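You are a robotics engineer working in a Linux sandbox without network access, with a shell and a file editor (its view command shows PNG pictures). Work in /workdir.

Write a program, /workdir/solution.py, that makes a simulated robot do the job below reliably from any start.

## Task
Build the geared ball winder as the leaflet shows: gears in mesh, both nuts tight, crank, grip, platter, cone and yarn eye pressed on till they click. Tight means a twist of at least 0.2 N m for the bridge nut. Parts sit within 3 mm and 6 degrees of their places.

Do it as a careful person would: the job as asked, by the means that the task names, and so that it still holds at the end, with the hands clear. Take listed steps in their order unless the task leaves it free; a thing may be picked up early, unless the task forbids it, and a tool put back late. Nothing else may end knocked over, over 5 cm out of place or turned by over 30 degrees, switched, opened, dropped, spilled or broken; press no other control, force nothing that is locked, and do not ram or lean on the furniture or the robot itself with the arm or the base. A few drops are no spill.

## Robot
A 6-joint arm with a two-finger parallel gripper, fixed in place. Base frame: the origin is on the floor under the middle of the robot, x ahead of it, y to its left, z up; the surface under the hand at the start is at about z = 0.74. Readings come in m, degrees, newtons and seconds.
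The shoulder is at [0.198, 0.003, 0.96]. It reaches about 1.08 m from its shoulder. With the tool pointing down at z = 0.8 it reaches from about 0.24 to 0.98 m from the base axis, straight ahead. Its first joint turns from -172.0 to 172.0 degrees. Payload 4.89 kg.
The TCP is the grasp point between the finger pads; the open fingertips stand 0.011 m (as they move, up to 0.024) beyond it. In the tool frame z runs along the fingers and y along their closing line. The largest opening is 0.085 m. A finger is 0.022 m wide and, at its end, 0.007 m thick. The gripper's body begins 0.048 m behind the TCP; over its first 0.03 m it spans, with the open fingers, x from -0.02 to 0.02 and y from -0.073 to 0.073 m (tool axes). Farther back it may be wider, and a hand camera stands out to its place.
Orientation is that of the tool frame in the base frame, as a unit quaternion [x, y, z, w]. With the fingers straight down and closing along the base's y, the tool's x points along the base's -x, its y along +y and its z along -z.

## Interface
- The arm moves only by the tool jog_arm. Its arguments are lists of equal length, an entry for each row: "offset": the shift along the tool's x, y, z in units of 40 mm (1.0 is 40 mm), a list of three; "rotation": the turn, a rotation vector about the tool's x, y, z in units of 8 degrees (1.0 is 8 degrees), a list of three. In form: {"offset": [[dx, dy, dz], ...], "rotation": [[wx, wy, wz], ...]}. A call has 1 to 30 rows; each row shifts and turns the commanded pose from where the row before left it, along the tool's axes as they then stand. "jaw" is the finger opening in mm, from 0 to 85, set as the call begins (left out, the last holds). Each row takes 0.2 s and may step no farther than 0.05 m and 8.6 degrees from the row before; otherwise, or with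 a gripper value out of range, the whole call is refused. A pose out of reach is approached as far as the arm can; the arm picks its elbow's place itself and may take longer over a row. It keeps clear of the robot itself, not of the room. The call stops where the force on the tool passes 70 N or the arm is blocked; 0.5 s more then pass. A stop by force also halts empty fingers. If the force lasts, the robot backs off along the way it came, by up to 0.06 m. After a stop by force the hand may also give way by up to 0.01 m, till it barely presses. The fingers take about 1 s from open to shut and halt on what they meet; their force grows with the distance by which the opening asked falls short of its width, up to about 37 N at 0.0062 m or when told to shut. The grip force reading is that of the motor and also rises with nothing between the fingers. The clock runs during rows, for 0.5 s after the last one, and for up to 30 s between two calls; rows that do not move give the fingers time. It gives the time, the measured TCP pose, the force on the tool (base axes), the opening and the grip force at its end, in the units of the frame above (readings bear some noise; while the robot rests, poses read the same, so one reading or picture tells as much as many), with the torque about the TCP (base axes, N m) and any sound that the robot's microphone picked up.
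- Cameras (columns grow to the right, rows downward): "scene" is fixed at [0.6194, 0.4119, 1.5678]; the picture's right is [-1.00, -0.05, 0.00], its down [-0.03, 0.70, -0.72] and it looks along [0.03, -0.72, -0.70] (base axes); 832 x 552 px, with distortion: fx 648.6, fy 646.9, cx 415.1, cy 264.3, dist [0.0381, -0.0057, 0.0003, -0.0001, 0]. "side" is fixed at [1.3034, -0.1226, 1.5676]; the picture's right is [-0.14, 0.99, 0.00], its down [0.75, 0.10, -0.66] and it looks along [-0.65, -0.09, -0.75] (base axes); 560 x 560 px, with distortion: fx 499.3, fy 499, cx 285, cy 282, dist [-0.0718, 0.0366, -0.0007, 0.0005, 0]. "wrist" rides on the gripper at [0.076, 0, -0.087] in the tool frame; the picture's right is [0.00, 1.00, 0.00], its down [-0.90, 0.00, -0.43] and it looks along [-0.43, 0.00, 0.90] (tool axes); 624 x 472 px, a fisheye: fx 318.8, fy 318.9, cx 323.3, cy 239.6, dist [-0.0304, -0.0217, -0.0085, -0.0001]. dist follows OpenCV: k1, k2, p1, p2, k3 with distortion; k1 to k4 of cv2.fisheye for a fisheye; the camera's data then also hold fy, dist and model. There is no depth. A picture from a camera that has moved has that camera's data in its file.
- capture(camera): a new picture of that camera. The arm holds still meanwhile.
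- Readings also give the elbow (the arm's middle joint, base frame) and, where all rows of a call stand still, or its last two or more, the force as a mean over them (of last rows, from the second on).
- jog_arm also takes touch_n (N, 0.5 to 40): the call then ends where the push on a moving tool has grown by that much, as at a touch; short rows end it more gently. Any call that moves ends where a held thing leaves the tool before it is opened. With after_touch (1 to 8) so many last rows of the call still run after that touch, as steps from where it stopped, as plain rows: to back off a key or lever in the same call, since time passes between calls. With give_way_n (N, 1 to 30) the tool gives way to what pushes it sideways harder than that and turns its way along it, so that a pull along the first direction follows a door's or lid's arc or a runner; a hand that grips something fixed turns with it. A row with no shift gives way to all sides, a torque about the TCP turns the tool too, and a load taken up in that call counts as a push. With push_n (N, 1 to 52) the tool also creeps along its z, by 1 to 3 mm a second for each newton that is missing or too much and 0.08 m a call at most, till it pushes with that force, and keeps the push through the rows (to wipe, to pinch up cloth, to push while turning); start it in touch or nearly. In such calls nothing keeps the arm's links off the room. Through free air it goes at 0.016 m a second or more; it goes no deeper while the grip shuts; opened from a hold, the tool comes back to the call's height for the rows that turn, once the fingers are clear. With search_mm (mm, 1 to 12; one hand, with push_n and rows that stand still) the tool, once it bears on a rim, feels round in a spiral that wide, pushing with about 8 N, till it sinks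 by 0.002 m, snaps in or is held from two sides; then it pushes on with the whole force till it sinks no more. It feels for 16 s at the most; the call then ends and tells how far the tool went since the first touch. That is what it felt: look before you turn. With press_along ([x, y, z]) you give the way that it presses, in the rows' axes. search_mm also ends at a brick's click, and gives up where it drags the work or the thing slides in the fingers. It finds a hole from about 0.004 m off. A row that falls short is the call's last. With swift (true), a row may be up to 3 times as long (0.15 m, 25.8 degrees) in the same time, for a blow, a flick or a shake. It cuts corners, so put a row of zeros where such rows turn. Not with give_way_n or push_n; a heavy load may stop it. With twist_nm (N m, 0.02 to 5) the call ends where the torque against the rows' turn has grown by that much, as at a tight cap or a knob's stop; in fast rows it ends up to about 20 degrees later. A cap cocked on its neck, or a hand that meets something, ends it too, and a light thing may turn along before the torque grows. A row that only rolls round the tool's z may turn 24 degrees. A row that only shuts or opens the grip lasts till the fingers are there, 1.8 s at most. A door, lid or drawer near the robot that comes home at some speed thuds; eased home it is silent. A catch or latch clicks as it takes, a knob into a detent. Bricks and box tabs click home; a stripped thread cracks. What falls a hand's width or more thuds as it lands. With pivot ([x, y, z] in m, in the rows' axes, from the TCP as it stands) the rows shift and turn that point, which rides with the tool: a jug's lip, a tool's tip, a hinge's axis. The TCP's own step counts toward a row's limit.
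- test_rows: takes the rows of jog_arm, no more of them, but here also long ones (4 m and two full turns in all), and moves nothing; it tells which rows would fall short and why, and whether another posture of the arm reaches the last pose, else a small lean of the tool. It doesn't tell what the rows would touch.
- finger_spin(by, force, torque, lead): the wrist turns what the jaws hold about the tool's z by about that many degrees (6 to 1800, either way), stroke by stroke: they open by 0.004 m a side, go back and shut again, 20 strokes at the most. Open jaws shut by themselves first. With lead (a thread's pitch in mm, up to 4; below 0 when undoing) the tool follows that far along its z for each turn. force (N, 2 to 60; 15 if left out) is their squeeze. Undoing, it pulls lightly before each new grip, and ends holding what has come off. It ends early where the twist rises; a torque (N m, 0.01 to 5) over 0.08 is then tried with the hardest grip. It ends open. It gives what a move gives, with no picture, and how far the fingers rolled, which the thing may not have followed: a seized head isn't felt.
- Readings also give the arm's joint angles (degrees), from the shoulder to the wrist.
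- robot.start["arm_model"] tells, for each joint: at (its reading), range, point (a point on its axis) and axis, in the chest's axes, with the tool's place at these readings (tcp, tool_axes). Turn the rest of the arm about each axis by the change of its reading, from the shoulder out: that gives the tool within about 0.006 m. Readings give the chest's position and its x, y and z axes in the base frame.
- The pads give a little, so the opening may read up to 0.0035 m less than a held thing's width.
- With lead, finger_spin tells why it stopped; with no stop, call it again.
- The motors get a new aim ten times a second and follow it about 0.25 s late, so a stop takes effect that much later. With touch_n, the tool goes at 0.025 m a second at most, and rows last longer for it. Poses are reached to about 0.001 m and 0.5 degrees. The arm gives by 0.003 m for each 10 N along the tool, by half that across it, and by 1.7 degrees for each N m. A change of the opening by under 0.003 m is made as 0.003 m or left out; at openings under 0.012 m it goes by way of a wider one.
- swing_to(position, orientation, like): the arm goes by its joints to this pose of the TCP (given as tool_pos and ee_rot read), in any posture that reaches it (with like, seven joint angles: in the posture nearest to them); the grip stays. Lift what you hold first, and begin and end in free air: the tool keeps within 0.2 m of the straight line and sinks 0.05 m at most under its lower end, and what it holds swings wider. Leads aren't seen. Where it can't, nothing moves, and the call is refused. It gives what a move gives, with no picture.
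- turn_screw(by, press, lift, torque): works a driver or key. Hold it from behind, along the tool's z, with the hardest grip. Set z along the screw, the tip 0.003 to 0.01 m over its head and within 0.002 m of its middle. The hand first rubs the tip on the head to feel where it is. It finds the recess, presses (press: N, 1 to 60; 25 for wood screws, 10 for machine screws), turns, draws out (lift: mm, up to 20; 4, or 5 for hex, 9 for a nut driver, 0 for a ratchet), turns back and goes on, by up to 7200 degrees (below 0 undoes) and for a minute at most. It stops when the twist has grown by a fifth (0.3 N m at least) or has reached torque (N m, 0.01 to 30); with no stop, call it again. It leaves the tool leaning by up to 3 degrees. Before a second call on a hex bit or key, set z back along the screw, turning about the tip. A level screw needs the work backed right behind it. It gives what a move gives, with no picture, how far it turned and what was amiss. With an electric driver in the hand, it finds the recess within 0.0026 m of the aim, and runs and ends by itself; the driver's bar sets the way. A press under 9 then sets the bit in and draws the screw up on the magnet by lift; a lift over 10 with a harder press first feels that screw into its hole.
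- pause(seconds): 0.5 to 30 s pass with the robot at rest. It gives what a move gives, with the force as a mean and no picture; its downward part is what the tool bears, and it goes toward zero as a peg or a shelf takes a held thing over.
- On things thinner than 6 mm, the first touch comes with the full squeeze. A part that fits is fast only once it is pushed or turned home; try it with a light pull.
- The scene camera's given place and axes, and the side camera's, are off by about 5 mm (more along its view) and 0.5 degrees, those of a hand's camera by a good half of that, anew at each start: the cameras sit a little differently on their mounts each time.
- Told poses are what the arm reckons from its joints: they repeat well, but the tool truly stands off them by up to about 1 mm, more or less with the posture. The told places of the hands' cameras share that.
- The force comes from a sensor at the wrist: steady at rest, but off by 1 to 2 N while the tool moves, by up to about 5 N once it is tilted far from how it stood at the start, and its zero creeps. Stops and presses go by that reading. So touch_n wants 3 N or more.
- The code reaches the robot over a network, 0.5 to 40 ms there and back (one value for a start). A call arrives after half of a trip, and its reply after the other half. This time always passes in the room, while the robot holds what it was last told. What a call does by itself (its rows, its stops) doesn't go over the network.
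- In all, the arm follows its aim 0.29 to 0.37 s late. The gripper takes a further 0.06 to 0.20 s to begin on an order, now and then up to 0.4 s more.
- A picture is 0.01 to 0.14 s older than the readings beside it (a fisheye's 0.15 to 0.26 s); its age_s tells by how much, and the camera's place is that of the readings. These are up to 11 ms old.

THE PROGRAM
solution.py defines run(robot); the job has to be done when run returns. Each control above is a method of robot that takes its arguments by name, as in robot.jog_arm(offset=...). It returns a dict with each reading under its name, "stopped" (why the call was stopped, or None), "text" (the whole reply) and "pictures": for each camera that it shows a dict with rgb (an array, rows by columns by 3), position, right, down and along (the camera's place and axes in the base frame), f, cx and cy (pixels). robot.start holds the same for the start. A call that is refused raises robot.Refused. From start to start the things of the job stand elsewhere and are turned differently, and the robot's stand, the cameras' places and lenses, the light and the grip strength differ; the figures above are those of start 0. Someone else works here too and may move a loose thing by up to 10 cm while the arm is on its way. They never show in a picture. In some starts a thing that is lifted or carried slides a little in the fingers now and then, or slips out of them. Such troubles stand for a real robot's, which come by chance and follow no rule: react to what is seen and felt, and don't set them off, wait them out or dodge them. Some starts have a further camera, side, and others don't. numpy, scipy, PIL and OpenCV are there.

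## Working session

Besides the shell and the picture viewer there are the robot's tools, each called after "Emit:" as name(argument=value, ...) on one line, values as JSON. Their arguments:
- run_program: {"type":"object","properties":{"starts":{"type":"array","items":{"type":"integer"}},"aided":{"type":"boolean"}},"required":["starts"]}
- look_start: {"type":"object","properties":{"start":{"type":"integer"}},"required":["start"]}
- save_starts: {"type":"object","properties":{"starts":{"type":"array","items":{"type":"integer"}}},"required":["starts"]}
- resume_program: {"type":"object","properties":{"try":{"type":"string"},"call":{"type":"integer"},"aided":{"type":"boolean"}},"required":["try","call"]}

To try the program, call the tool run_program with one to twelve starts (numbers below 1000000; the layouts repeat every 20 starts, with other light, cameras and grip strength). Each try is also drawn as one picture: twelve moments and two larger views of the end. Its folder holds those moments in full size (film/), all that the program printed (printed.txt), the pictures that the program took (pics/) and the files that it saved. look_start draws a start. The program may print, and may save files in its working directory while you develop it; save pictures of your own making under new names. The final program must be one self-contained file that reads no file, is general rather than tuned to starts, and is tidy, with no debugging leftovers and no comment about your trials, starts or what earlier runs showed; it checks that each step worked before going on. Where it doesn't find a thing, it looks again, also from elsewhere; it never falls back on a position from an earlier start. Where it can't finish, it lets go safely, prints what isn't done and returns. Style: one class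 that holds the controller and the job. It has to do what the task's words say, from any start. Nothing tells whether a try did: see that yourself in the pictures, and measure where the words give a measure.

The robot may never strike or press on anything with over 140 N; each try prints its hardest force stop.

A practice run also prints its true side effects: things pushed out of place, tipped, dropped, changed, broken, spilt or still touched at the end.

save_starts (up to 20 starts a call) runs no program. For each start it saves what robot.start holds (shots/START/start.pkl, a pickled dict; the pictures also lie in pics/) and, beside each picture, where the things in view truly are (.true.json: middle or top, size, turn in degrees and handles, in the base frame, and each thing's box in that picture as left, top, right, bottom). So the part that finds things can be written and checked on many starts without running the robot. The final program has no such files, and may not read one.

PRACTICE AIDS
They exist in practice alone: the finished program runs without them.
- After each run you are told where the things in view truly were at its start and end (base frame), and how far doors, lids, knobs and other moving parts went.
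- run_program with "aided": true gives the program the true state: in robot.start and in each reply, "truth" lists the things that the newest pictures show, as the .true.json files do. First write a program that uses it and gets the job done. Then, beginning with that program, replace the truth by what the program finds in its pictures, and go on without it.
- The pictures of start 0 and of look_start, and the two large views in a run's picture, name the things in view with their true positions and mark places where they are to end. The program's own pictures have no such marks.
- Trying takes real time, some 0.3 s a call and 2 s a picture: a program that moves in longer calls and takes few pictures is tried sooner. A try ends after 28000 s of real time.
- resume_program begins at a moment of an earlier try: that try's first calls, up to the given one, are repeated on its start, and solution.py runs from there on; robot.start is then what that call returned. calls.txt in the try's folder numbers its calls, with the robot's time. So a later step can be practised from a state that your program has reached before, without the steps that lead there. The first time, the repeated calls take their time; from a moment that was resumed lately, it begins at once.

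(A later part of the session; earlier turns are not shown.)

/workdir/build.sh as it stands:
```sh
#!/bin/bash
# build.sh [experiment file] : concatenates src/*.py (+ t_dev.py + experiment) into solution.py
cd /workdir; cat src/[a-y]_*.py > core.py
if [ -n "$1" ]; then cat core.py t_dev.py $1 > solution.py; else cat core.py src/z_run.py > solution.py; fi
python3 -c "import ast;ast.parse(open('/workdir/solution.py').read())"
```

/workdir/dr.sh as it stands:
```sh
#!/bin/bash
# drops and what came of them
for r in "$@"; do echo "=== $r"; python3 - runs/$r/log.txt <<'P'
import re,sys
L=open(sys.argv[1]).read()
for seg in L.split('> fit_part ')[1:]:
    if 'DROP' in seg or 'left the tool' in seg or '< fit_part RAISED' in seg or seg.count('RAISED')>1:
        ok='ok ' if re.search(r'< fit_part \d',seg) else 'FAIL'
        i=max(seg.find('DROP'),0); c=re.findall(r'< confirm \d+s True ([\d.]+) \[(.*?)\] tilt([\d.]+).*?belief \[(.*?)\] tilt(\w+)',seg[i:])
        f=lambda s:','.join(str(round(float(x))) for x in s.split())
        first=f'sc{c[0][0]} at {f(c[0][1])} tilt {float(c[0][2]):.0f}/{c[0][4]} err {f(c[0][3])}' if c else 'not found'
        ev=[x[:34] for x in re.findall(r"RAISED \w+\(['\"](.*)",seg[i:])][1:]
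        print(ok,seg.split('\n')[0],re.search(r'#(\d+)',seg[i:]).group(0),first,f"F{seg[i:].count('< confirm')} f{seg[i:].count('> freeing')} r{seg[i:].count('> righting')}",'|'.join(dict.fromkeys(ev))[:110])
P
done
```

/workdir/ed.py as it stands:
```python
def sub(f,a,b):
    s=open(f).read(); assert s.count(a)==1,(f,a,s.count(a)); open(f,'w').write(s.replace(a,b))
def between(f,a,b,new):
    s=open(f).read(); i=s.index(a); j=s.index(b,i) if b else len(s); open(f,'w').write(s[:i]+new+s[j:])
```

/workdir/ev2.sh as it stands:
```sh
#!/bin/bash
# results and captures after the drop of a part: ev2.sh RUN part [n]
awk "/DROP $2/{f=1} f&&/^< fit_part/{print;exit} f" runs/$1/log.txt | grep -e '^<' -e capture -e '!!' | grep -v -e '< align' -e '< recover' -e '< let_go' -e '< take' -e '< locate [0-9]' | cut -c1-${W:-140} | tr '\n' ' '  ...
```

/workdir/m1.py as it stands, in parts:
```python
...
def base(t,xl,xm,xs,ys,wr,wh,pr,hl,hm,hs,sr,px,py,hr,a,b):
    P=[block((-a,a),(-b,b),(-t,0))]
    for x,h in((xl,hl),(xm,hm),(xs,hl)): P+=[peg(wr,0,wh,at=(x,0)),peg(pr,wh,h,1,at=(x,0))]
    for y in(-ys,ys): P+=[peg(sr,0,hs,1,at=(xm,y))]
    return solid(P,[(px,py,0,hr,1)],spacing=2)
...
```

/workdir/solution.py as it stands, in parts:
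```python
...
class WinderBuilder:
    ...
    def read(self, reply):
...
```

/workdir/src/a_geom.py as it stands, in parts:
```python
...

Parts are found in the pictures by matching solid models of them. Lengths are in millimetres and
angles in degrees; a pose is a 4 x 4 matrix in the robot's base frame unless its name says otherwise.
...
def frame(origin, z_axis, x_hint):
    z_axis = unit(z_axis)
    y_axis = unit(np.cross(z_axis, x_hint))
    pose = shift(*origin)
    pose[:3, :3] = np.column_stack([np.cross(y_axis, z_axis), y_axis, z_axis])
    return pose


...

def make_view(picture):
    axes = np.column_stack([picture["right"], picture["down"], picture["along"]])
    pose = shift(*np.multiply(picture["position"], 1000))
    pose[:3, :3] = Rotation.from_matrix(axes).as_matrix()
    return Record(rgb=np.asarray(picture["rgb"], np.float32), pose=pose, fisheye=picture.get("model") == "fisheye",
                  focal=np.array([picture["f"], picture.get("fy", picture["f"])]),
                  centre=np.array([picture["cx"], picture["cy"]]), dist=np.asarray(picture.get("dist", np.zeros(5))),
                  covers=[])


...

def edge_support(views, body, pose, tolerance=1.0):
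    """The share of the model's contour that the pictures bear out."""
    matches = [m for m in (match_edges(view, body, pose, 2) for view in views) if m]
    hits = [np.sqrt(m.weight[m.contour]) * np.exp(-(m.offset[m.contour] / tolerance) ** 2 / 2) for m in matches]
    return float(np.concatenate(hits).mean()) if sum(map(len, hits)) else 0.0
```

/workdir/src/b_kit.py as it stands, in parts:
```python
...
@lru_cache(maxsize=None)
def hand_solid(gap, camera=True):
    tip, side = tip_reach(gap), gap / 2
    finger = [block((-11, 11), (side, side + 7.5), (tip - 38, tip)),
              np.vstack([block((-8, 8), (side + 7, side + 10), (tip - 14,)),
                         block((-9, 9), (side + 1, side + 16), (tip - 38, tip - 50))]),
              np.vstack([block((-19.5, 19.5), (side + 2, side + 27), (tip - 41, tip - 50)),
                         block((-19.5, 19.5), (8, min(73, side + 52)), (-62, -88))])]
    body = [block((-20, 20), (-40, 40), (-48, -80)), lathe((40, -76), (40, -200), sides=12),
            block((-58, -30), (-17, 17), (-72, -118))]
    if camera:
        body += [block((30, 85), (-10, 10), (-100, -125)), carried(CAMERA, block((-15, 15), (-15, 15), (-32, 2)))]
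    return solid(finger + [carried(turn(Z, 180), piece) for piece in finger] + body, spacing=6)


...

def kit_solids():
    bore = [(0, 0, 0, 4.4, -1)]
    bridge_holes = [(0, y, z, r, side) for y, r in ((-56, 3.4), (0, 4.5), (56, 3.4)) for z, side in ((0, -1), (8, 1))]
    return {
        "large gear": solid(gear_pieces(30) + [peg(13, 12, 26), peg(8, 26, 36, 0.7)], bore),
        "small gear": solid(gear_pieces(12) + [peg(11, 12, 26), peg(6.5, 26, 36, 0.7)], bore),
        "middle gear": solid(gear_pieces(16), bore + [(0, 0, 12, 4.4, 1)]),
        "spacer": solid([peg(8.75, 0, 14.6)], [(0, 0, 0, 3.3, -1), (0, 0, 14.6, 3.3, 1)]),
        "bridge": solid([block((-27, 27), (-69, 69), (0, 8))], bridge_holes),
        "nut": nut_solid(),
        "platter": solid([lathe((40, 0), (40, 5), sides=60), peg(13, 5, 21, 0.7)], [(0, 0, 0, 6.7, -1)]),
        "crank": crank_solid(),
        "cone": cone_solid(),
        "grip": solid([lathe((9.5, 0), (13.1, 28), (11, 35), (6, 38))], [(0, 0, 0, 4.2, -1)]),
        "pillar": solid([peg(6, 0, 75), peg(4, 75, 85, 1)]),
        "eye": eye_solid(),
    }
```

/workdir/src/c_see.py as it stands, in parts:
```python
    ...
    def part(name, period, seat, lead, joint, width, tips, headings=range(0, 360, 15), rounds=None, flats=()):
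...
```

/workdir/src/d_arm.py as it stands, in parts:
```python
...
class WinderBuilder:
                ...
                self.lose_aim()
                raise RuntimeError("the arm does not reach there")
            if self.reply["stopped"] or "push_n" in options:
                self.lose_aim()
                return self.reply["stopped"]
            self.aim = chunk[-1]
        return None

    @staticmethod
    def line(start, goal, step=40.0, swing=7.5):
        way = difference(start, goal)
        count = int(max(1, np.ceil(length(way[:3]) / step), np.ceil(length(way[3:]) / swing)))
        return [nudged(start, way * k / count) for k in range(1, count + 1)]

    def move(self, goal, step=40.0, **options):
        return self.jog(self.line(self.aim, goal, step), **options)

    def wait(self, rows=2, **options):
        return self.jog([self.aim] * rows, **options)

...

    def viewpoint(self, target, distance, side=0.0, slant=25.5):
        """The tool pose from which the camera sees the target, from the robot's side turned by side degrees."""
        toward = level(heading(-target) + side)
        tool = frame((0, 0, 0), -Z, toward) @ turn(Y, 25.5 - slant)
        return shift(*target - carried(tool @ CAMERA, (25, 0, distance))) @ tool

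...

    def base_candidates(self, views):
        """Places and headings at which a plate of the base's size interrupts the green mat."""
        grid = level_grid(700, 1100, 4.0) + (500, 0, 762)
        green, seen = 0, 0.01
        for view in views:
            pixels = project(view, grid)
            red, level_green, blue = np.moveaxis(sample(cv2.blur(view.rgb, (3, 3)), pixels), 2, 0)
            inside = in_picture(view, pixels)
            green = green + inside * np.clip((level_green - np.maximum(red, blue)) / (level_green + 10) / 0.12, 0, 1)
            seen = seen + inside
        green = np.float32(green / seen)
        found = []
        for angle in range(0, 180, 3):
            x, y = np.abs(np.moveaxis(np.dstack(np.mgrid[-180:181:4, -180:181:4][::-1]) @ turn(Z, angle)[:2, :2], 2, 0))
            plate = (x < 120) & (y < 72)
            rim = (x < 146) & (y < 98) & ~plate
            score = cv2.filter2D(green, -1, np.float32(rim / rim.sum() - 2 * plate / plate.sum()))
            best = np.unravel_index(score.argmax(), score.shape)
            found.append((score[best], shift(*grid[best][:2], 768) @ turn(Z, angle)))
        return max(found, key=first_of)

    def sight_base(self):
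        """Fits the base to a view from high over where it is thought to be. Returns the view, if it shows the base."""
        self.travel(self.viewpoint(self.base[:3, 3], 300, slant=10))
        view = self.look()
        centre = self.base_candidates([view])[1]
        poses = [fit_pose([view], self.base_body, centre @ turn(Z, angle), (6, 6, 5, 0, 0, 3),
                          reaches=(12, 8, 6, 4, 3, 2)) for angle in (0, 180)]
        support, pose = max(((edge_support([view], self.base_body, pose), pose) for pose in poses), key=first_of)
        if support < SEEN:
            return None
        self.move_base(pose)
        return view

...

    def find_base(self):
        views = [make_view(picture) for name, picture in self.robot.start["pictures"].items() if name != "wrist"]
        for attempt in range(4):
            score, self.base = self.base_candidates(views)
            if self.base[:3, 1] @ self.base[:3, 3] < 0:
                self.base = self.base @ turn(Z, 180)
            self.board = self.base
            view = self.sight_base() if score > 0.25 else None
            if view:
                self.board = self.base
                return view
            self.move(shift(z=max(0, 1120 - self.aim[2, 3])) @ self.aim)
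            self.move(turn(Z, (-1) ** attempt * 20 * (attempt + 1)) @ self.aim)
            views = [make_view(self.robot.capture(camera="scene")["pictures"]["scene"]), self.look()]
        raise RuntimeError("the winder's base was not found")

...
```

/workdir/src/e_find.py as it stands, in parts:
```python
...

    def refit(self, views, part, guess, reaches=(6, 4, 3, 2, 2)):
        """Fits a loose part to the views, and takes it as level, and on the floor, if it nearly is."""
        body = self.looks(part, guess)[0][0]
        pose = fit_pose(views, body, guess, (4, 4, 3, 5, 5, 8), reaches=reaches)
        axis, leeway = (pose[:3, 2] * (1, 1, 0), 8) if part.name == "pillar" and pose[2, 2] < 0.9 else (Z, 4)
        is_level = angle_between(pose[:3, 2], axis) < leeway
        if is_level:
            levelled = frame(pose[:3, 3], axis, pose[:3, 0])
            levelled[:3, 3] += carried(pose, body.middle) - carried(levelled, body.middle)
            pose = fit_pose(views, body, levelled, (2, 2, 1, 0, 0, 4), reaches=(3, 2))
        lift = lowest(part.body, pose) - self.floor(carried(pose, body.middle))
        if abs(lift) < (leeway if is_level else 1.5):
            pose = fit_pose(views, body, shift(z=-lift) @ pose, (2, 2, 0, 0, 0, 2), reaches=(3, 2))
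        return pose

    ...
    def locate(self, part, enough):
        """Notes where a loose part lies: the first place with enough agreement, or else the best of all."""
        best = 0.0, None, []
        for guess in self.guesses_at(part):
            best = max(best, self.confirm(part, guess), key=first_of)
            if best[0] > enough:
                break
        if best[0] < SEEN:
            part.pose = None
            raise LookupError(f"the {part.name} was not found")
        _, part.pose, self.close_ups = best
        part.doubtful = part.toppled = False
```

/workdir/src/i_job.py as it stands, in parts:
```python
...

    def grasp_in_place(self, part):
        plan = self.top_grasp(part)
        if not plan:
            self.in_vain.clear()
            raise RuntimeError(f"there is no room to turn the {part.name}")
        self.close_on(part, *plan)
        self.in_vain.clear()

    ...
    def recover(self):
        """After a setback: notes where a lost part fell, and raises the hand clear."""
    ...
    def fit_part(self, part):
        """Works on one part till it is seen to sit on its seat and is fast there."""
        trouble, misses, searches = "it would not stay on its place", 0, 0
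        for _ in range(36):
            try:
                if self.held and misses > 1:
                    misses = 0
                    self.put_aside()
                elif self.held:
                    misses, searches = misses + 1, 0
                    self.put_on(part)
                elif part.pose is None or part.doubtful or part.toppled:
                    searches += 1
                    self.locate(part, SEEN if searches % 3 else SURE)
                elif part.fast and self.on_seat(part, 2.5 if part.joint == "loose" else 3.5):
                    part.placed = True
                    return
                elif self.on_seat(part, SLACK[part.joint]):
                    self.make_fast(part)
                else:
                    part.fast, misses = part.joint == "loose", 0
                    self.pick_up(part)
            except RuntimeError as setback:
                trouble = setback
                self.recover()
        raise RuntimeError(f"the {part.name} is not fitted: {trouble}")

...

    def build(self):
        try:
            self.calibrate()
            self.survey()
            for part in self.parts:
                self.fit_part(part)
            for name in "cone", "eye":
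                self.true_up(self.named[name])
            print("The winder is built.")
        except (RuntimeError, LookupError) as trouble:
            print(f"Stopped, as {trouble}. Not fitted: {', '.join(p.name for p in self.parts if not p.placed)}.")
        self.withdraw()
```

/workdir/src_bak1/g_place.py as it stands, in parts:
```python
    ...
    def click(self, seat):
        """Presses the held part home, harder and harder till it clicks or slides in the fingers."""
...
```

Emit:
run_program(starts=[12,14,5,7,10,17,18,3])

```text
start 12: the program ran to its end; ended at 2018 s after 1010 calls; force stops 0; side effects: none; picture: runs/037_start12/film.png
truly, at the start (base frame, m): large gear middle [0.88, -0.201, 0.766], turned -135.0 degrees; middle gear middle [0.72, -0.083, 0.754], turned 18.0 degrees; small gear middle [0.817, -0.077, 0.766], turned -29.0 degrees; gear bridge middle [0.958, -0.074, 0.76], turned -135.0 degrees; bridge spacer middle [0.577, -0.182, 0.755], turned -17.0 degrees; bridge spacer middle [0.841, -0.3, 0.755], turned 145.0 degrees; guide pillar middle [0.442, -0.647, 0.792], turned -135.0 degrees; bridge nut middle [0.645, -0.203, 0.756], turned -78.0 degrees; bridge nut middle [0.525, -0.278, 0.756], turned 122.0 degrees; winder crank middle [0.473, -0.432, 0.761], turned -135.0 degrees; crank grip middle [0.358, -0.532, 0.76], turned -124.0 degrees; cone platter middle [0.516, -0.571, 0.758], turned -87.0 degrees; winding cone middle [0.408, -0.415, 0.769], turned 24.0 degrees; yarn eye middle [0.438, -0.506, 0.756], turned 84.0 degrees
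truly, at the end (base frame, m): large gear middle [0.721, -0.276, 0.789], turned -147.0 degrees; middle gear middle [0.672, -0.325, 0.777], turned 124.0 degrees; small gear middle [0.642, -0.355, 0.789], turned -46.0 degrees; gear bridge middle [0.673, -0.325, 0.787], turned -135.0 degrees; bridge spacer middle [0.633, -0.284, 0.776], turned -99.0 degrees; bridge spacer middle [0.712, -0.365, 0.776], turned 128.0 degrees; guide pillar middle [0.568, -0.353, 0.795], turned -112.0 degrees; bridge nut middle [0.633, -0.285, 0.799], turned -134.0 degrees; bridge nut middle [0.712, -0.364, 0.799], turned 133.0 degrees; winder crank middle [0.738, -0.26, 0.81], turned -136.0 degrees; crank grip middle [0.759, -0.24, 0.827], turned -179.0 degrees; cone platter middle [0.642, -0.355, 0.808], turned -73.0 degrees; winding cone middle [0.64, -0.357, 0.846], turned -135.0 degrees; yarn eye middle [0.568, -0.353, 0.845], turned 45.0 degrees
built

start 14: the program ran to its end; ended at 1945 s after 987 calls; force stops 0; side effects: none; picture: runs/037_start14/film.png
truly, at the start (base frame, m): large gear middle [0.896, -0.183, 0.766], turned 43.0 degrees; middle gear middle [0.766, -0.102, 0.754], turned -16.0 degrees; small gear middle [0.832, -0.002, 0.766], turned 77.0 degrees; gear bridge middle [0.958, -0.074, 0.76], turned -135.0 degrees; bridge spacer middle [0.734, -0.16, 0.755], turned 95.0 degrees; bridge spacer middle [0.655, -0.147, 0.755], turned 1.0 degrees; guide pillar middle [0.442, -0.647, 0.792], turned -135.0 degrees; bridge nut middle [0.591, -0.225, 0.756], turned 151.0 degrees; bridge nut middle [0.758, -0.384, 0.756], turned 119.0 degrees; winder crank middle [0.347, -0.397, 0.761], turned 161.0 degrees; crank grip middle [0.431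, -0.458, 0.76], turned -122.0 degrees; cone platter middle [0.354, -0.585, 0.758], turned -24.0 degrees; winding cone middle [0.477, -0.705, 0.767], turned -175.0 degrees; yarn eye middle [0.468, -0.407, 0.756], turned 179.0 degrees; ball winder kit board middle [0.647, -0.286, 0.753], turned -135.0 degrees; ball winder base middle [0.679, -0.318, 0.777], turned -135.0 degrees
truly, at the end (base frame, m): large gear middle [0.722, -0.276, 0.789], turned 33.0 degrees; middle gear middle [0.672, -0.325, 0.777], turned 80.0 degrees; gear bridge middle [0.673, -0.325, 0.787], turned -135.0 degrees; bridge spacer middle [0.712, -0.365, 0.776], turned 82.0 degrees; bridge spacer middle [0.633, -0.286, 0.776], turned -22.0 degrees; guide pillar middle [0.568, -0.353, 0.795], turned -135.0 degrees; bridge nut middle [0.712, -0.364, 0.799], turned 133.0 degrees; bridge nut middle [0.633, -0.285, 0.799], turned 100.0 degrees; winder crank middle [0.738, -0.259, 0.81], turned -135.0 degrees; crank grip middle [0.759, -0.239, 0.827], turned 176.0 degrees; cone platter middle [0.642, -0.355, 0.808], turned 6.0 degrees; winding cone middle [0.64, -0.357, 0.846], turned -135.0 degrees; yarn eye middle [0.568, -0.353, 0.845], turned -135.0 degrees; ball winder kit board middle [0.647, -0.286, 0.753], turned -135.0 degrees; ball winder base middle [0.679, -0.318, 0.777], turned -135.0 degrees
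built

start 5: the program ran to its end; ended at 1824 s after 901 calls; force stops 0; side effects: none; picture: runs/037_start5/film.png
truly, at the start (base frame, m): large gear middle [0.81, -0.131, 0.766], turned -135.0 degrees; middle gear middle [0.693, -0.047, 0.754], turned 145.0 degrees; small gear middle [0.644, 0.042, 0.766], turned 37.0 degrees; gear bridge middle [0.887, -0.004, 0.76], turned -135.0 degrees; bridge spacer middle [0.722, -0.114, 0.755], turned 152.0 degrees; bridge spacer middle [0.638, -0.075, 0.755], turned 53.0 degrees; guide pillar middle [0.371, -0.576, 0.792], turned -135.0 degrees; bridge nut middle [0.622, -0.029, 0.756], turned 164.0 degrees; bridge nut middle [0.489, -0.204, 0.756], turned 158.0 degrees; winder crank middle [0.323, -0.501, 0.761], turned -79.0 degrees; crank grip middle [0.535, -0.524, 0.754], turned 4.0 degrees; cone platter middle [0.346, -0.305, 0.758], turned -50.0 degrees; winding cone middle [0.47, -0.46, 0.769], turned -46.0 degrees; yarn eye middle [0.249, -0.445, 0.756], turned -71.0 degrees; ball winder kit board middle [0.576, -0.216, 0.753], turned -135.0 degrees; ball winder base middle [0.608, -0.247, 0.777], turned -135.0 degrees
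truly, at the end (base frame, m): large gear middle [0.651, -0.206, 0.789], turned -148.0 degrees; middle gear middle [0.601, -0.255, 0.777], turned 171.0 degrees; small gear middle [0.571, -0.285, 0.789], turned 13.0 degrees; gear bridge middle [0.6, -0.255, 0.787], turned -135.0 degrees; bridge spacer middle [0.562, -0.216, 0.776], turned 142.0 degrees; bridge spacer middle [0.641, -0.295, 0.776], turned -103.0 degrees; guide pillar middle [0.496, -0.283, 0.795], turned -113.0 degrees; bridge nut middle [0.64, -0.295, 0.799], turned 122.0 degrees; bridge nut middle [0.561, -0.215, 0.799], turned 14.0 degrees; winder crank middle [0.667, -0.19, 0.81], turned -136.0 degrees; crank grip middle [0.688, -0.17, 0.827], turned 102.0 degrees; cone platter middle [0.571, -0.285, 0.808], turned -35.0 degrees; winding cone middle [0.569, -0.287, 0.846], turned -135.0 degrees; yarn eye middle [0.496, -0.283, 0.845], turned 46.0 degrees; ball winder kit board middle [0.576, -0.216, 0.753], turned -135.0 degrees; ball winder base middle [0.608, -0.248, 0.777], turned -135.0 degrees
built

start 7: the program ran to its end; ended at 1510 s after 733 calls; force stops 0; side effects: none; picture: runs/037_start7/film.png
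truly, at the start (base frame, m): large gear middle [0.739, -0.201, 0.766], turned -135.0 degrees; middle gear middle [0.658, -0.143, 0.754], turned 149.0 degrees; small gear middle [0.631, -0.04, 0.766], turned -158.0 degrees; gear bridge middle [0.817, -0.074, 0.76], turned -135.0 degrees; bridge spacer middle [0.373, -0.246, 0.755], turned -125.0 degrees; bridge spacer middle [0.481, -0.191, 0.755], turned -135.0 degrees; guide pillar middle [0.301, -0.647, 0.792], turned -135.0 degrees; bridge nut middle [0.441, -0.212, 0.756], turned 71.0 degrees; bridge nut middle [0.521, -0.114, 0.756], turned 49.0 degrees; winder crank middle [0.344, -0.472, 0.761], turned -120.0 degrees; crank grip middle [0.251, -0.354, 0.76], turned 130.0 degrees; cone platter middle [0.39, -0.6, 0.758], turned 70.0 degrees; winding cone middle [0.291, -0.536, 0.77], turned 135.0 degrees; yarn eye middle [0.25, -0.628, 0.756], turned 106.0 degrees; cream napkin middle [0.273, -0.826, 0.762], its own corners [[0.38, -0.834, 0.741], [0.266, -0.893, 0.741], [0.202, -0.919, 0.741], [0.29, -0.766, 0.785]], 24% lying open; ball winder base middle [0.538, -0.318, 0.777], turned -135.0 degrees
truly, at the end (base frame, m): large gear middle [0.58, -0.276, 0.789], turned -135.0 degrees; middle gear middle [0.531, -0.325, 0.777], turned -168.0 degrees; small gear middle [0.501, -0.355, 0.789], turned 165.0 degrees; gear bridge middle [0.531, -0.325, 0.787], turned -135.0 degrees; bridge spacer middle [0.491, -0.286, 0.776], turned -130.0 degrees; bridge spacer middle [0.571, -0.365, 0.776], turned -148.0 degrees; guide pillar middle [0.427, -0.352, 0.795], turned -112.0 degrees; bridge nut middle [0.57, -0.364, 0.799], turned 15.0 degrees; bridge nut middle [0.491, -0.285, 0.799], turned -17.0 degrees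; winder crank middle [0.597, -0.259, 0.81], turned -136.0 degrees; crank grip middle [0.618, -0.239, 0.827], turned 141.0 degrees; cone platter middle [0.501, -0.355, 0.808], turned 99.0 degrees; winding cone middle [0.499, -0.357, 0.846], turned -136.0 degrees; yarn eye middle [0.427, -0.353, 0.845], turned 45.0 degrees; cream napkin middle [0.273, -0.826, 0.762], its own corners [[0.38, -0.834, 0.741], [0.266, -0.893, 0.741], [0.202, -0.919, 0.741], [0.29, -0.766, 0.785]], 24% lying open; ball winder base middle [0.538, -0.318, 0.777], turned -135.0 degrees
built

start 10: the program ran to its end; ended at 1589 s after 794 calls; force stops 0; side effects: none; picture: runs/037_start10/film.png
truly, at the start (base frame, m): large gear middle [0.774, -0.237, 0.766], turned -135.0 degrees; middle gear middle [0.675, -0.173, 0.754], turned -135.0 degrees; small gear middle [0.702, -0.037, 0.766], turned -57.0 degrees; gear bridge middle [0.852, -0.109, 0.76], turned -135.0 degrees; bridge spacer middle [0.43, -0.297, 0.755], turned 74.0 degrees; bridge spacer middle [0.484, -0.273, 0.755], turned -80.0 degrees; guide pillar middle [0.336, -0.682, 0.792], turned -135.0 degrees; bridge nut middle [0.448, -0.24, 0.756], turned -17.0 degrees; bridge nut middle [0.542, -0.234, 0.756], turned 89.0 degrees; winder crank middle [0.243, -0.663, 0.759], turned -179.0 degrees; crank grip middle [0.332, -0.548, 0.76], turned -73.0 degrees; cone platter middle [0.429, -0.644, 0.758], turned 86.0 degrees; winding cone middle [0.388, -0.809, 0.759], turned 114.0 degrees; yarn eye middle [0.24, -0.548, 0.756], turned 148.0 degrees; ball winder kit board middle [0.541, -0.322, 0.753], turned -135.0 degrees; ball winder base middle [0.573, -0.353, 0.777], turned -135.0 degrees
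truly, at the end (base frame, m): large gear middle [0.615, -0.311, 0.789], turned -135.0 degrees; middle gear middle [0.566, -0.361, 0.777], turned -124.0 degrees; small gear middle [0.536, -0.391, 0.789], turned -105.0 degrees; gear bridge middle [0.567, -0.361, 0.787], turned -135.0 degrees; bridge spacer middle [0.606, -0.4, 0.776], turned 72.0 degrees; bridge spacer middle [0.527, -0.321, 0.776], turned -68.0 degrees; guide pillar middle [0.462, -0.388, 0.795], turned -67.0 degrees; bridge nut middle [0.606, -0.4, 0.799], turned -48.0 degrees; bridge nut middle [0.527, -0.321, 0.799], turned 36.0 degrees; winder crank middle [0.632, -0.295, 0.81], turned -136.0 degrees; crank grip middle [0.653, -0.275, 0.827], turned 163.0 degrees; cone platter middle [0.536, -0.391, 0.808], turned 116.0 degrees; winding cone middle [0.534, -0.393, 0.846], turned -134.0 degrees; yarn eye middle [0.462, -0.388, 0.845], turned 45.0 degrees; ball winder kit board middle [0.541, -0.322, 0.753], turned -135.0 degrees; ball winder base middle [0.573, -0.353, 0.777], turned -135.0 degrees
built

start 17: the program ran to its end; ended at 1827 s after 977 calls; force stops 0; side effects: none; picture: runs/037_start17/film.png
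truly, at the start (base frame, m): large gear middle [0.801, -0.182, 0.766], turned 33.0 degrees; middle gear middle [0.711, -0.138, 0.754], turned -135.0 degrees; small gear middle [0.757, -0.058, 0.766], turned 172.0 degrees; gear bridge middle [0.887, -0.074, 0.76], turned -135.0 degrees; bridge spacer middle [0.518, -0.271, 0.755], turned 134.0 degrees; bridge spacer middle [0.646, -0.431, 0.755], turned -114.0 degrees; guide pillar middle [0.371, -0.647, 0.792], turned -135.0 degrees; bridge nut middle [0.651, -0.114, 0.756], turned -174.0 degrees; bridge nut middle [0.439, -0.304, 0.756], turned -135.0 degrees; winder crank middle [0.403, -0.546, 0.761], turned 165.0 degrees; crank grip middle [0.328, -0.433, 0.76], turned 167.0 degrees; cone platter middle [0.499, -0.512, 0.758], turned -135.0 degrees; winding cone middle [0.447, -0.682, 0.765], turned 23.0 degrees; yarn eye middle [0.282, -0.455, 0.756], turned -154.0 degrees
truly, at the end (base frame, m): large gear middle [0.651, -0.276, 0.789], turned 32.0 degrees; middle gear middle [0.601, -0.325, 0.777], turned -101.0 degrees; small gear middle [0.571, -0.355, 0.789], turned 135.0 degrees; gear bridge middle [0.602, -0.326, 0.787], turned 45.0 degrees; bridge spacer middle [0.642, -0.365, 0.776], turned 130.0 degrees; bridge spacer middle [0.563, -0.285, 0.776], turned -112.0 degrees; guide pillar middle [0.497, -0.353, 0.795], turned -102.0 degrees; bridge nut middle [0.562, -0.285, 0.799], turned 102.0 degrees; bridge nut middle [0.641, -0.365, 0.799], turned -139.0 degrees; winder crank middle [0.668, -0.259, 0.81], turned -136.0 degrees; crank grip middle [0.688, -0.239, 0.827], turned 69.0 degrees; cone platter middle [0.571, -0.355, 0.808], turned -114.0 degrees; winding cone middle [0.569, -0.357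, 0.846], turned -135.0 degrees; yarn eye middle [0.497, -0.353, 0.845], turned 46.0 degrees
built

start 18: the program ran to its end; ended at 959 s after 348 calls; force stops 0; side effects: none; picture: runs/037_start18/film.png
truly, at the start (base frame, m): large gear middle [0.739, -0.272, 0.766], turned -135.0 degrees; middle gear middle [0.63, -0.201, 0.754], turned -147.0 degrees; small gear middle [0.757, -0.051, 0.766], turned -118.0 degrees; gear bridge middle [0.817, -0.145, 0.76], turned -135.0 degrees; bridge spacer middle [0.542, -0.174, 0.755], turned -28.0 degrees; bridge spacer middle [0.535, -0.219, 0.755], turned 78.0 degrees; guide pillar middle [0.301, -0.718, 0.792], turned -135.0 degrees; bridge nut middle [0.687, -0.392, 0.756], turned 36.0 degrees; bridge nut middle [0.424, -0.263, 0.756], turned -68.0 degrees; winder crank middle [0.279, -0.493, 0.761], turned 49.0 degrees; crank grip middle [0.183, -0.564, 0.76], turned -105.0 degrees; cone platter middle [0.37, -0.607, 0.758], turned -16.0 degrees; winding cone middle [0.236, -0.584, 0.769], turned -80.0 degrees; yarn eye middle [0.238, -0.733, 0.748], turned 39.0 degrees; ball winder kit board middle [0.506, -0.357, 0.753], turned -135.0 degrees; ball winder base middle [0.538, -0.389, 0.777], turned -135.0 degrees
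truly, at the end (base frame, m): large gear middle [0.58, -0.346, 0.789], turned -147.0 degrees; middle gear middle [0.53, -0.396, 0.777], turned -101.0 degrees; small gear middle [0.501, -0.426, 0.789], turned -134.0 degrees; gear bridge middle [0.817, -0.145, 0.76], turned -135.0 degrees; bridge spacer middle [0.542, -0.174, 0.755], turned -28.0 degrees; bridge spacer middle [0.566, -0.411, 0.776], turned 94.0 degrees; guide pillar middle [0.301, -0.718, 0.792], turned -135.0 degrees; bridge nut middle [0.687, -0.392, 0.756], turned 36.0 degrees; bridge nut middle [0.424, -0.263, 0.756], turned -68.0 degrees; winder crank middle [0.279, -0.493, 0.761], turned 49.0 degrees; crank grip middle [0.183, -0.564, 0.76], turned -105.0 degrees; cone platter middle [0.37, -0.607, 0.758], turned -16.0 degrees; winding cone middle [0.236, -0.584, 0.769], turned -80.0 degrees; yarn eye middle [0.238, -0.733, 0.748], turned 39.0 degrees; ball winder kit board middle [0.506, -0.357, 0.753], turned -135.0 degrees; ball winder base middle [0.538, -0.389, 0.777], turned -135.0 degrees
not fitted: {trouble}")
RuntimeError: the spacer is not fitted: there is no room to take the spacer

start 3: the program ran to its end; ended at 1700 s after 1075 calls; force stops 0; side effects: none; picture: runs/037_start3/film.png
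truly, at the start (base frame, m): large gear middle [0.618, -0.021, 0.766], turned 58.0 degrees; middle gear middle [0.64, -0.138, 0.754], turned -135.0 degrees; small gear middle [0.728, -0.2, 0.766], turned 38.0 degrees; gear bridge middle [0.817, -0.074, 0.76], turned -135.0 degrees; bridge spacer middle [0.519, -0.197, 0.755], turned -73.0 degrees; bridge spacer middle [0.498, -0.122, 0.755], turned -72.0 degrees; guide pillar middle [0.301, -0.647, 0.792], turned -135.0 degrees; bridge nut middle [0.411, -0.278, 0.756], turned -153.0 degrees; bridge nut middle [0.465, -0.18, 0.756], turned -49.0 degrees; winder crank middle [0.211, -0.487, 0.761], turned 105.0 degrees; crank grip middle [0.172, -0.552, 0.76], turned -87.0 degrees; cone platter middle [0.343, -0.465, 0.758], turned -57.0 degrees; winding cone middle [0.425, -0.751, 0.761], turned -103.0 degrees; yarn eye middle [0.295, -0.398, 0.756], turned 141.0 degrees; ball winder base middle [0.537, -0.318, 0.777], turned -135.0 degrees; ball winder kit board middle [0.506, -0.286, 0.753], turned -135.0 degrees
truly, at the end (base frame, m): large gear middle [0.58, -0.276, 0.789], turned 32.0 degrees; middle gear middle [0.531, -0.325, 0.777], turned -101.0 degrees; small gear middle [0.501, -0.356, 0.789], turned 14.0 degrees; gear bridge middle [0.531, -0.325, 0.787], turned -135.0 degrees; bridge spacer middle [0.571, -0.365, 0.776], turned -90.0 degrees; bridge spacer middle [0.492, -0.286, 0.776], turned -158.0 degrees; guide pillar middle [0.427, -0.354, 0.795], turned -159.0 degrees; bridge nut middle [0.57, -0.365, 0.799], turned 165.0 degrees; bridge nut middle [0.491, -0.286, 0.799], turned -76.0 degrees; winder crank middle [0.597, -0.26, 0.81], turned -136.0 degrees; crank grip middle [0.618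, -0.24, 0.827], turned 24.0 degrees; cone platter middle [0.501, -0.356, 0.808], turned -27.0 degrees; winding cone middle [0.499, -0.358, 0.846], turned -135.0 degrees; yarn eye middle [0.427, -0.354, 0.845], turned 45.0 degrees; ball winder base middle [0.538, -0.318, 0.777], turned -135.0 degrees; ball winder kit board middle [0.506, -0.286, 0.753], turned -135.0 degrees
built
```

```bash
cd /workdir; ./dr.sh $(ls runs | grep ^037) | grep -e === -e pillar -e FAIL -e 'F[4-9]' -e 'F[1-9][0-9]' | cut -c1-170; ./ev2.sh 037_start18 spacer 12; grep -n capture runs/037_start18/log.txt | tail -3
```

```text
=== 037_start10
ok  pillar #637 not found F2 f0 r1 
=== 037_start12
ok  pillar #811 not found F1 f0 r0 
=== 037_start14
ok  pillar #735 not found F2 f0 r1 
=== 037_start17
ok  pillar #824 not found F2 f0 r1 
=== 037_start18
FAIL spacer #187 not found F17 f17 r0 the spacer is not fitted: there is
=== 037_start3
ok  pillar #860 not found F4 f0 r2 
=== 037_start5
ok  pillar #761 not found F1 f0 r0 
=== 037_start7
ok  pillar #577 not found F2 f0 r1 
!! DROP spacer at [ 4. 48. 43.]
< hover RAISED RuntimeError('the arm was stopped on its way (left (forced))') [] #196 #200
< spot 2s 0.85 [-3.99 36.34 0. ] tilt0.0 yaw135.5 
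< confirm 8s True 0.85 [-3.99 36.34 0. ] tilt0.0 yaw135.5 
< top_grasp 9s None 
< freeing 193s None 
< shove 1s False #205 #209
< confirm 4s True 0.80 [-4.09 36.24 0. ] tilt0.0 yaw134.5 
< top_grasp 7s None 
< freeing 220s None 
< shove 1s False #214 #218
< confirm 4s True 0.82 [-3.97 36.3 0. ] tilt0.0 yaw133.8 
614:  #335 capture
630:  #340 capture
633:  #344 capture
```

```bash
cd /workdir && cat src/z_run.py && ./build.sh && python3 - <<'E'
import ast,re,collections
src=open('/workdir/solution.py').read(); t=ast.parse(src)
words=collections.Counter(re.findall(r'[A-Za-z_]\w*',src))
for n in ast.walk(t):
    if isinstance(n,ast.FunctionDef):
        if words[n.name]<2: print('unused def',n.name)
        names={x.id for x in ast.walk(n) if isinstance(x,ast.Name) and isinstance(x.ctx,ast.Load)}
        for a in n.args.args:
            if a.arg not in names: print('unused arg',n.name,a.arg)
        for x in ast.walk(n):
            if isinstance(x,ast.Name) and isinstance(x.ctx,ast.Store) and x.id not in names and x.id!='_': print('unused var',n.name,x.id)
        nd=len(n.args.defaults)
        if nd:
            args=[a.arg for a in n.args.args if a.arg!='self']
            calls=[c for c in ast.walk(t) if isinstance(c,ast.Call) and (getattr(c.func,'attr',None)==n.name or getattr(c.func,'id',None)==n.name)]
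            for k,a in enumerate(args):
                if k>=len(args)-nd:
                    used=[len(c.args)>k or any(kw.arg==a for kw in c.keywords) or any(isinstance(z,ast.Starred) for z in c.args) for c in calls]
                    if not any(used): print('default never overridden',n.name,a)
                    if all(used): print('default never used',n.name,a)
        if not ast.get_docstring(n) and n.end_lineno-n.lineno>5: print('no doc',n.name,n.end_lineno-n.lineno)
for n in t.body:
    if isinstance(n,ast.Assign):
        for x in ast.walk(n.targets[0]):
            if isinstance(x,ast.Name) and words[x.id]<2: print('unused const',x.id)
attrs=collections.Counter(x.attr for x in ast.walk(t) if isinstance(x,ast.Attribute) and isinstance(x.ctx,ast.Load))
for x in ast.walk(t):
    if isinstance(x,ast.Attribute) and isinstance(x.ctx,ast.Store) and not attrs[x.attr]: print('attr never read',x.attr)
    if isinstance(x,ast.Call) and getattr(x.func,'id','')=='Record':
        for kw in x.keywords:
            if kw.arg and not attrs[kw.arg]: print('field never read',kw.arg)
print(len(src.splitlines()))
E
```

```text
def run(robot):
    WinderBuilder(robot).build()
no doc make_view 7
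default never overridden edge_support tolerance
no doc hand_solid 11
no doc kit_solids 16
unused def run
no doc part 8
unused def __init__
no doc __init__ 21
no doc read 7
default never used line step
default never used wait rows
unused arg viewpoint self
default never used viewpoint slant
unused arg base_candidates self
no doc find_base 14
default never overridden refit reaches
no doc grasp_in_place 6
no doc build 11
1845
```

```bash
cd /workdir && cat > e12.py <<'E'
from ed import *
A,B,C,D,E_,F,G,H,I=['src/'+n for n in 'a_geom.py b_kit.py c_see.py d_arm.py e_find.py f_grasp.py g_place.py h_turn.py i_job.py'.split()]
between(A,'Parts are found','"""\nimport','''The base and the parts are found in the wrist camera's pictures by matching solid models of them. Each part, in the
leaflet's order, is stood up if it lies toppled, taken from above, lined up with its place by a picture that shows
both, and lowered by touch; nuts are then spun tight and push fits pressed till they click. A further picture checks
the part before the next one is begun. A part that has been moved or has slipped is looked for anew.

Lengths are in millimetres and angles in degrees. A pose is a 4 x 4 matrix in the robot's base frame unless its name
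says otherwise.
''')
sub(A,'def edge_support(views, body, pose, tolerance=1.0):','def edge_support(views, body, pose):')
sub(A,'np.exp(-(m.offset[m.contour] / tolerance) ** 2 / 2)','np.exp(-m.offset[m.contour] ** 2 / 2)')
sub(A,'def make_view(picture):\n','def make_view(picture):\n    """A picture with its camera. Its covers are the (body, pose)s that may hide other things in it."""\n')
sub(B,'def hand_solid(gap, camera=True):\n','def hand_solid(gap, camera=True):\n    """The gripper at this opening, in the tool\'s frame."""\n')
sub(B,'def kit_solids():\n','def kit_solids():\n    """The loose parts\' bodies, each standing upright on its origin."""\n')
sub(D,'def line(start, goal, step=40.0, swing=7.5):','def line(start, goal, step, swing=7.5):')
sub(D,'def wait(self, rows=2, **options):','def wait(self, rows, **options):')
sub(D,'    def viewpoint(self, target, distance, side=0.0, slant=25.5):','    @staticmethod\n    def viewpoint(target, distance, side, slant):')
sub(D,'self.viewpoint(self.base[:3, 3], 300, slant=10)','self.viewpoint(self.base[:3, 3], 300, 0, 10)')
sub(D,'''    def base_candidates(self, views):
        """Places and headings at which a plate of the base's size interrupts the green mat."""''','''    @staticmethod
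    def likeliest_base(views):
        """The score and the pose at which a plate of the base's size best interrupts the green mat."""''')
s=open(D).read().replace('self.base_candidates','self.likeliest_base'); open(D,'w').write(s)
sub(D,'    def find_base(self):\n','    def find_base(self):\n        """Finds the base in the fixed cameras\' pictures, else by looking about, and returns a close view of it."""\n')
sub(E_,'def refit(self, views, part, guess, reaches=(6, 4, 3, 2, 2)):','def refit(self, views, part, guess):')
sub(E_,'(4, 4, 3, 5, 5, 8), reaches=reaches)','(4, 4, 3, 5, 5, 8))')
sub(E_,'''            part.pose = None
            raise LookupError''','''            part.toppled = True
            raise LookupError''')
sub(I,'    def grasp_in_place(self, part):\n','    def grasp_in_place(self, part):\n        """Closes the fingers on a part that sits on the winder."""\n')
sub(I,'''        trouble, misses, searches = "it would not stay on its place", 0, 0''','''        trouble, misses, searches = "it would not stay on its place", 0, 0''')
sub(I,'''            except RuntimeError as setback:
                trouble = setback
                self.recover()
        raise''','''            except (RuntimeError, LookupError, ValueError) as setback:
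                if isinstance(setback, LookupError) and isinstance(trouble, LookupError):
                    raise
                trouble = setback
                self.recover()
        raise''')
sub(I,'''    def build(self):
''','''    def build(self):
        """Does the whole job, or as much of it as can be done, and tells how it ended."""
''')
sub(I,'except (RuntimeError, LookupError) as trouble:','except Exception as trouble:')
E
python3 e12.py && grep -n base_candidates *.py | grep -v -e '^core' -e '^solution' -e '^e[0-9]'; ./build.sh; awk 'length>120' src/*.py; python3 -c "import ast;ast.parse(open('solution.py').read())"; sed -n '/def fit_part/,/def withdraw/p' solution.py; sed -n '/def guesses_at/,/taking parts/p' solution.py
```

```text
d1.py:9:sc,c=b.base_candidates([v]); print(sc,c[:3,3],heading(c[:3,0]))
    def fit_part(self, part):
        """Works on one part till it is seen to sit on its seat and is fast there."""
        trouble, misses, searches = "it would not stay on its place", 0, 0
        for _ in range(36):
            try:
                if self.held and misses > 1:
                    misses = 0
                    self.put_aside()
                elif self.held:
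                    misses, searches = misses + 1, 0
                    self.put_on(part)
                elif part.pose is None or part.doubtful or part.toppled:
                    searches += 1
                    self.locate(part, SEEN if searches % 3 else SURE)
                elif part.fast and self.on_seat(part, 2.5 if part.joint == "loose" else 3.5):
                    part.placed = True
                    return
                elif self.on_seat(part, SLACK[part.joint]):
                    self.make_fast(part)
                else:
                    part.fast, misses = part.joint == "loose", 0
                    self.pick_up(part)
            except (RuntimeError, LookupError, ValueError) as setback:
                if isinstance(setback, LookupError) and isinstance(trouble, LookupError):
                    raise
                trouble = setback
                self.recover()
        raise RuntimeError(f"the {part.name} is not fitted: {trouble}")

    def withdraw(self):
    def guesses_at(self, part):
        """Where a loose part may lie: where it last was, what looks like it about there, then all over the table."""
        searches = [(self.overview, self.board[:3, 3], (640, 330)),
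                    (lambda: self.overview(wide=True), self.board[:3, 3], (760, 400))]
        if part.pose is not None:
            yield part.pose
            last = carried(part.pose, part.body.middle)
            around_it = [last + 70 * level(angle) for angle in (0, 120, 240)]
            searches.insert(0, (lambda: self.views_of(around_it, 240), last, (200, 200)))
        for pictures, centre, span in searches:
            yield from (pose for score, pose in self.spot(part, pictures(), centre, span)[:3] if score > SEEN / 2)

    def locate(self, part, enough):
        """Notes where a loose part lies: the first place with enough agreement, or else the best of all."""
        best = 0.0, None, []
        for guess in self.guesses_at(part):
            best = max(best, self.confirm(part, guess), key=first_of)
            if best[0] > enough:
                break
        if best[0] < SEEN:
            part.toppled = True
            raise LookupError(f"the {part.name} was not found")
        _, part.pose, self.close_ups = best
        part.doubtful = part.toppled = False

    # ------------------------------------------------------------ taking parts
```

```bash
cd /workdir && cp -r src src_bak8 && cp solution.py final_a.py; head -12 solution.py
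```

```text
"""Builds the geared ball winder from the parts on the kit board.

The base and the parts are found in the wrist camera's pictures by matching solid models of them. Each part, in the
leaflet's order, is stood up if it lies toppled, taken from above, lined up with its place by a picture that shows
both, and lowered by touch; nuts are then spun tight and push fits pressed till they click. A further picture checks
the part before the next one is begun. A part that has been moved or has slipped is looked for anew.

Lengths are in millimetres and angles in degrees. A pose is a 4 x 4 matrix in the robot's base frame unless its name
says otherwise.
"""
import itertools
from functools import lru_cache
```

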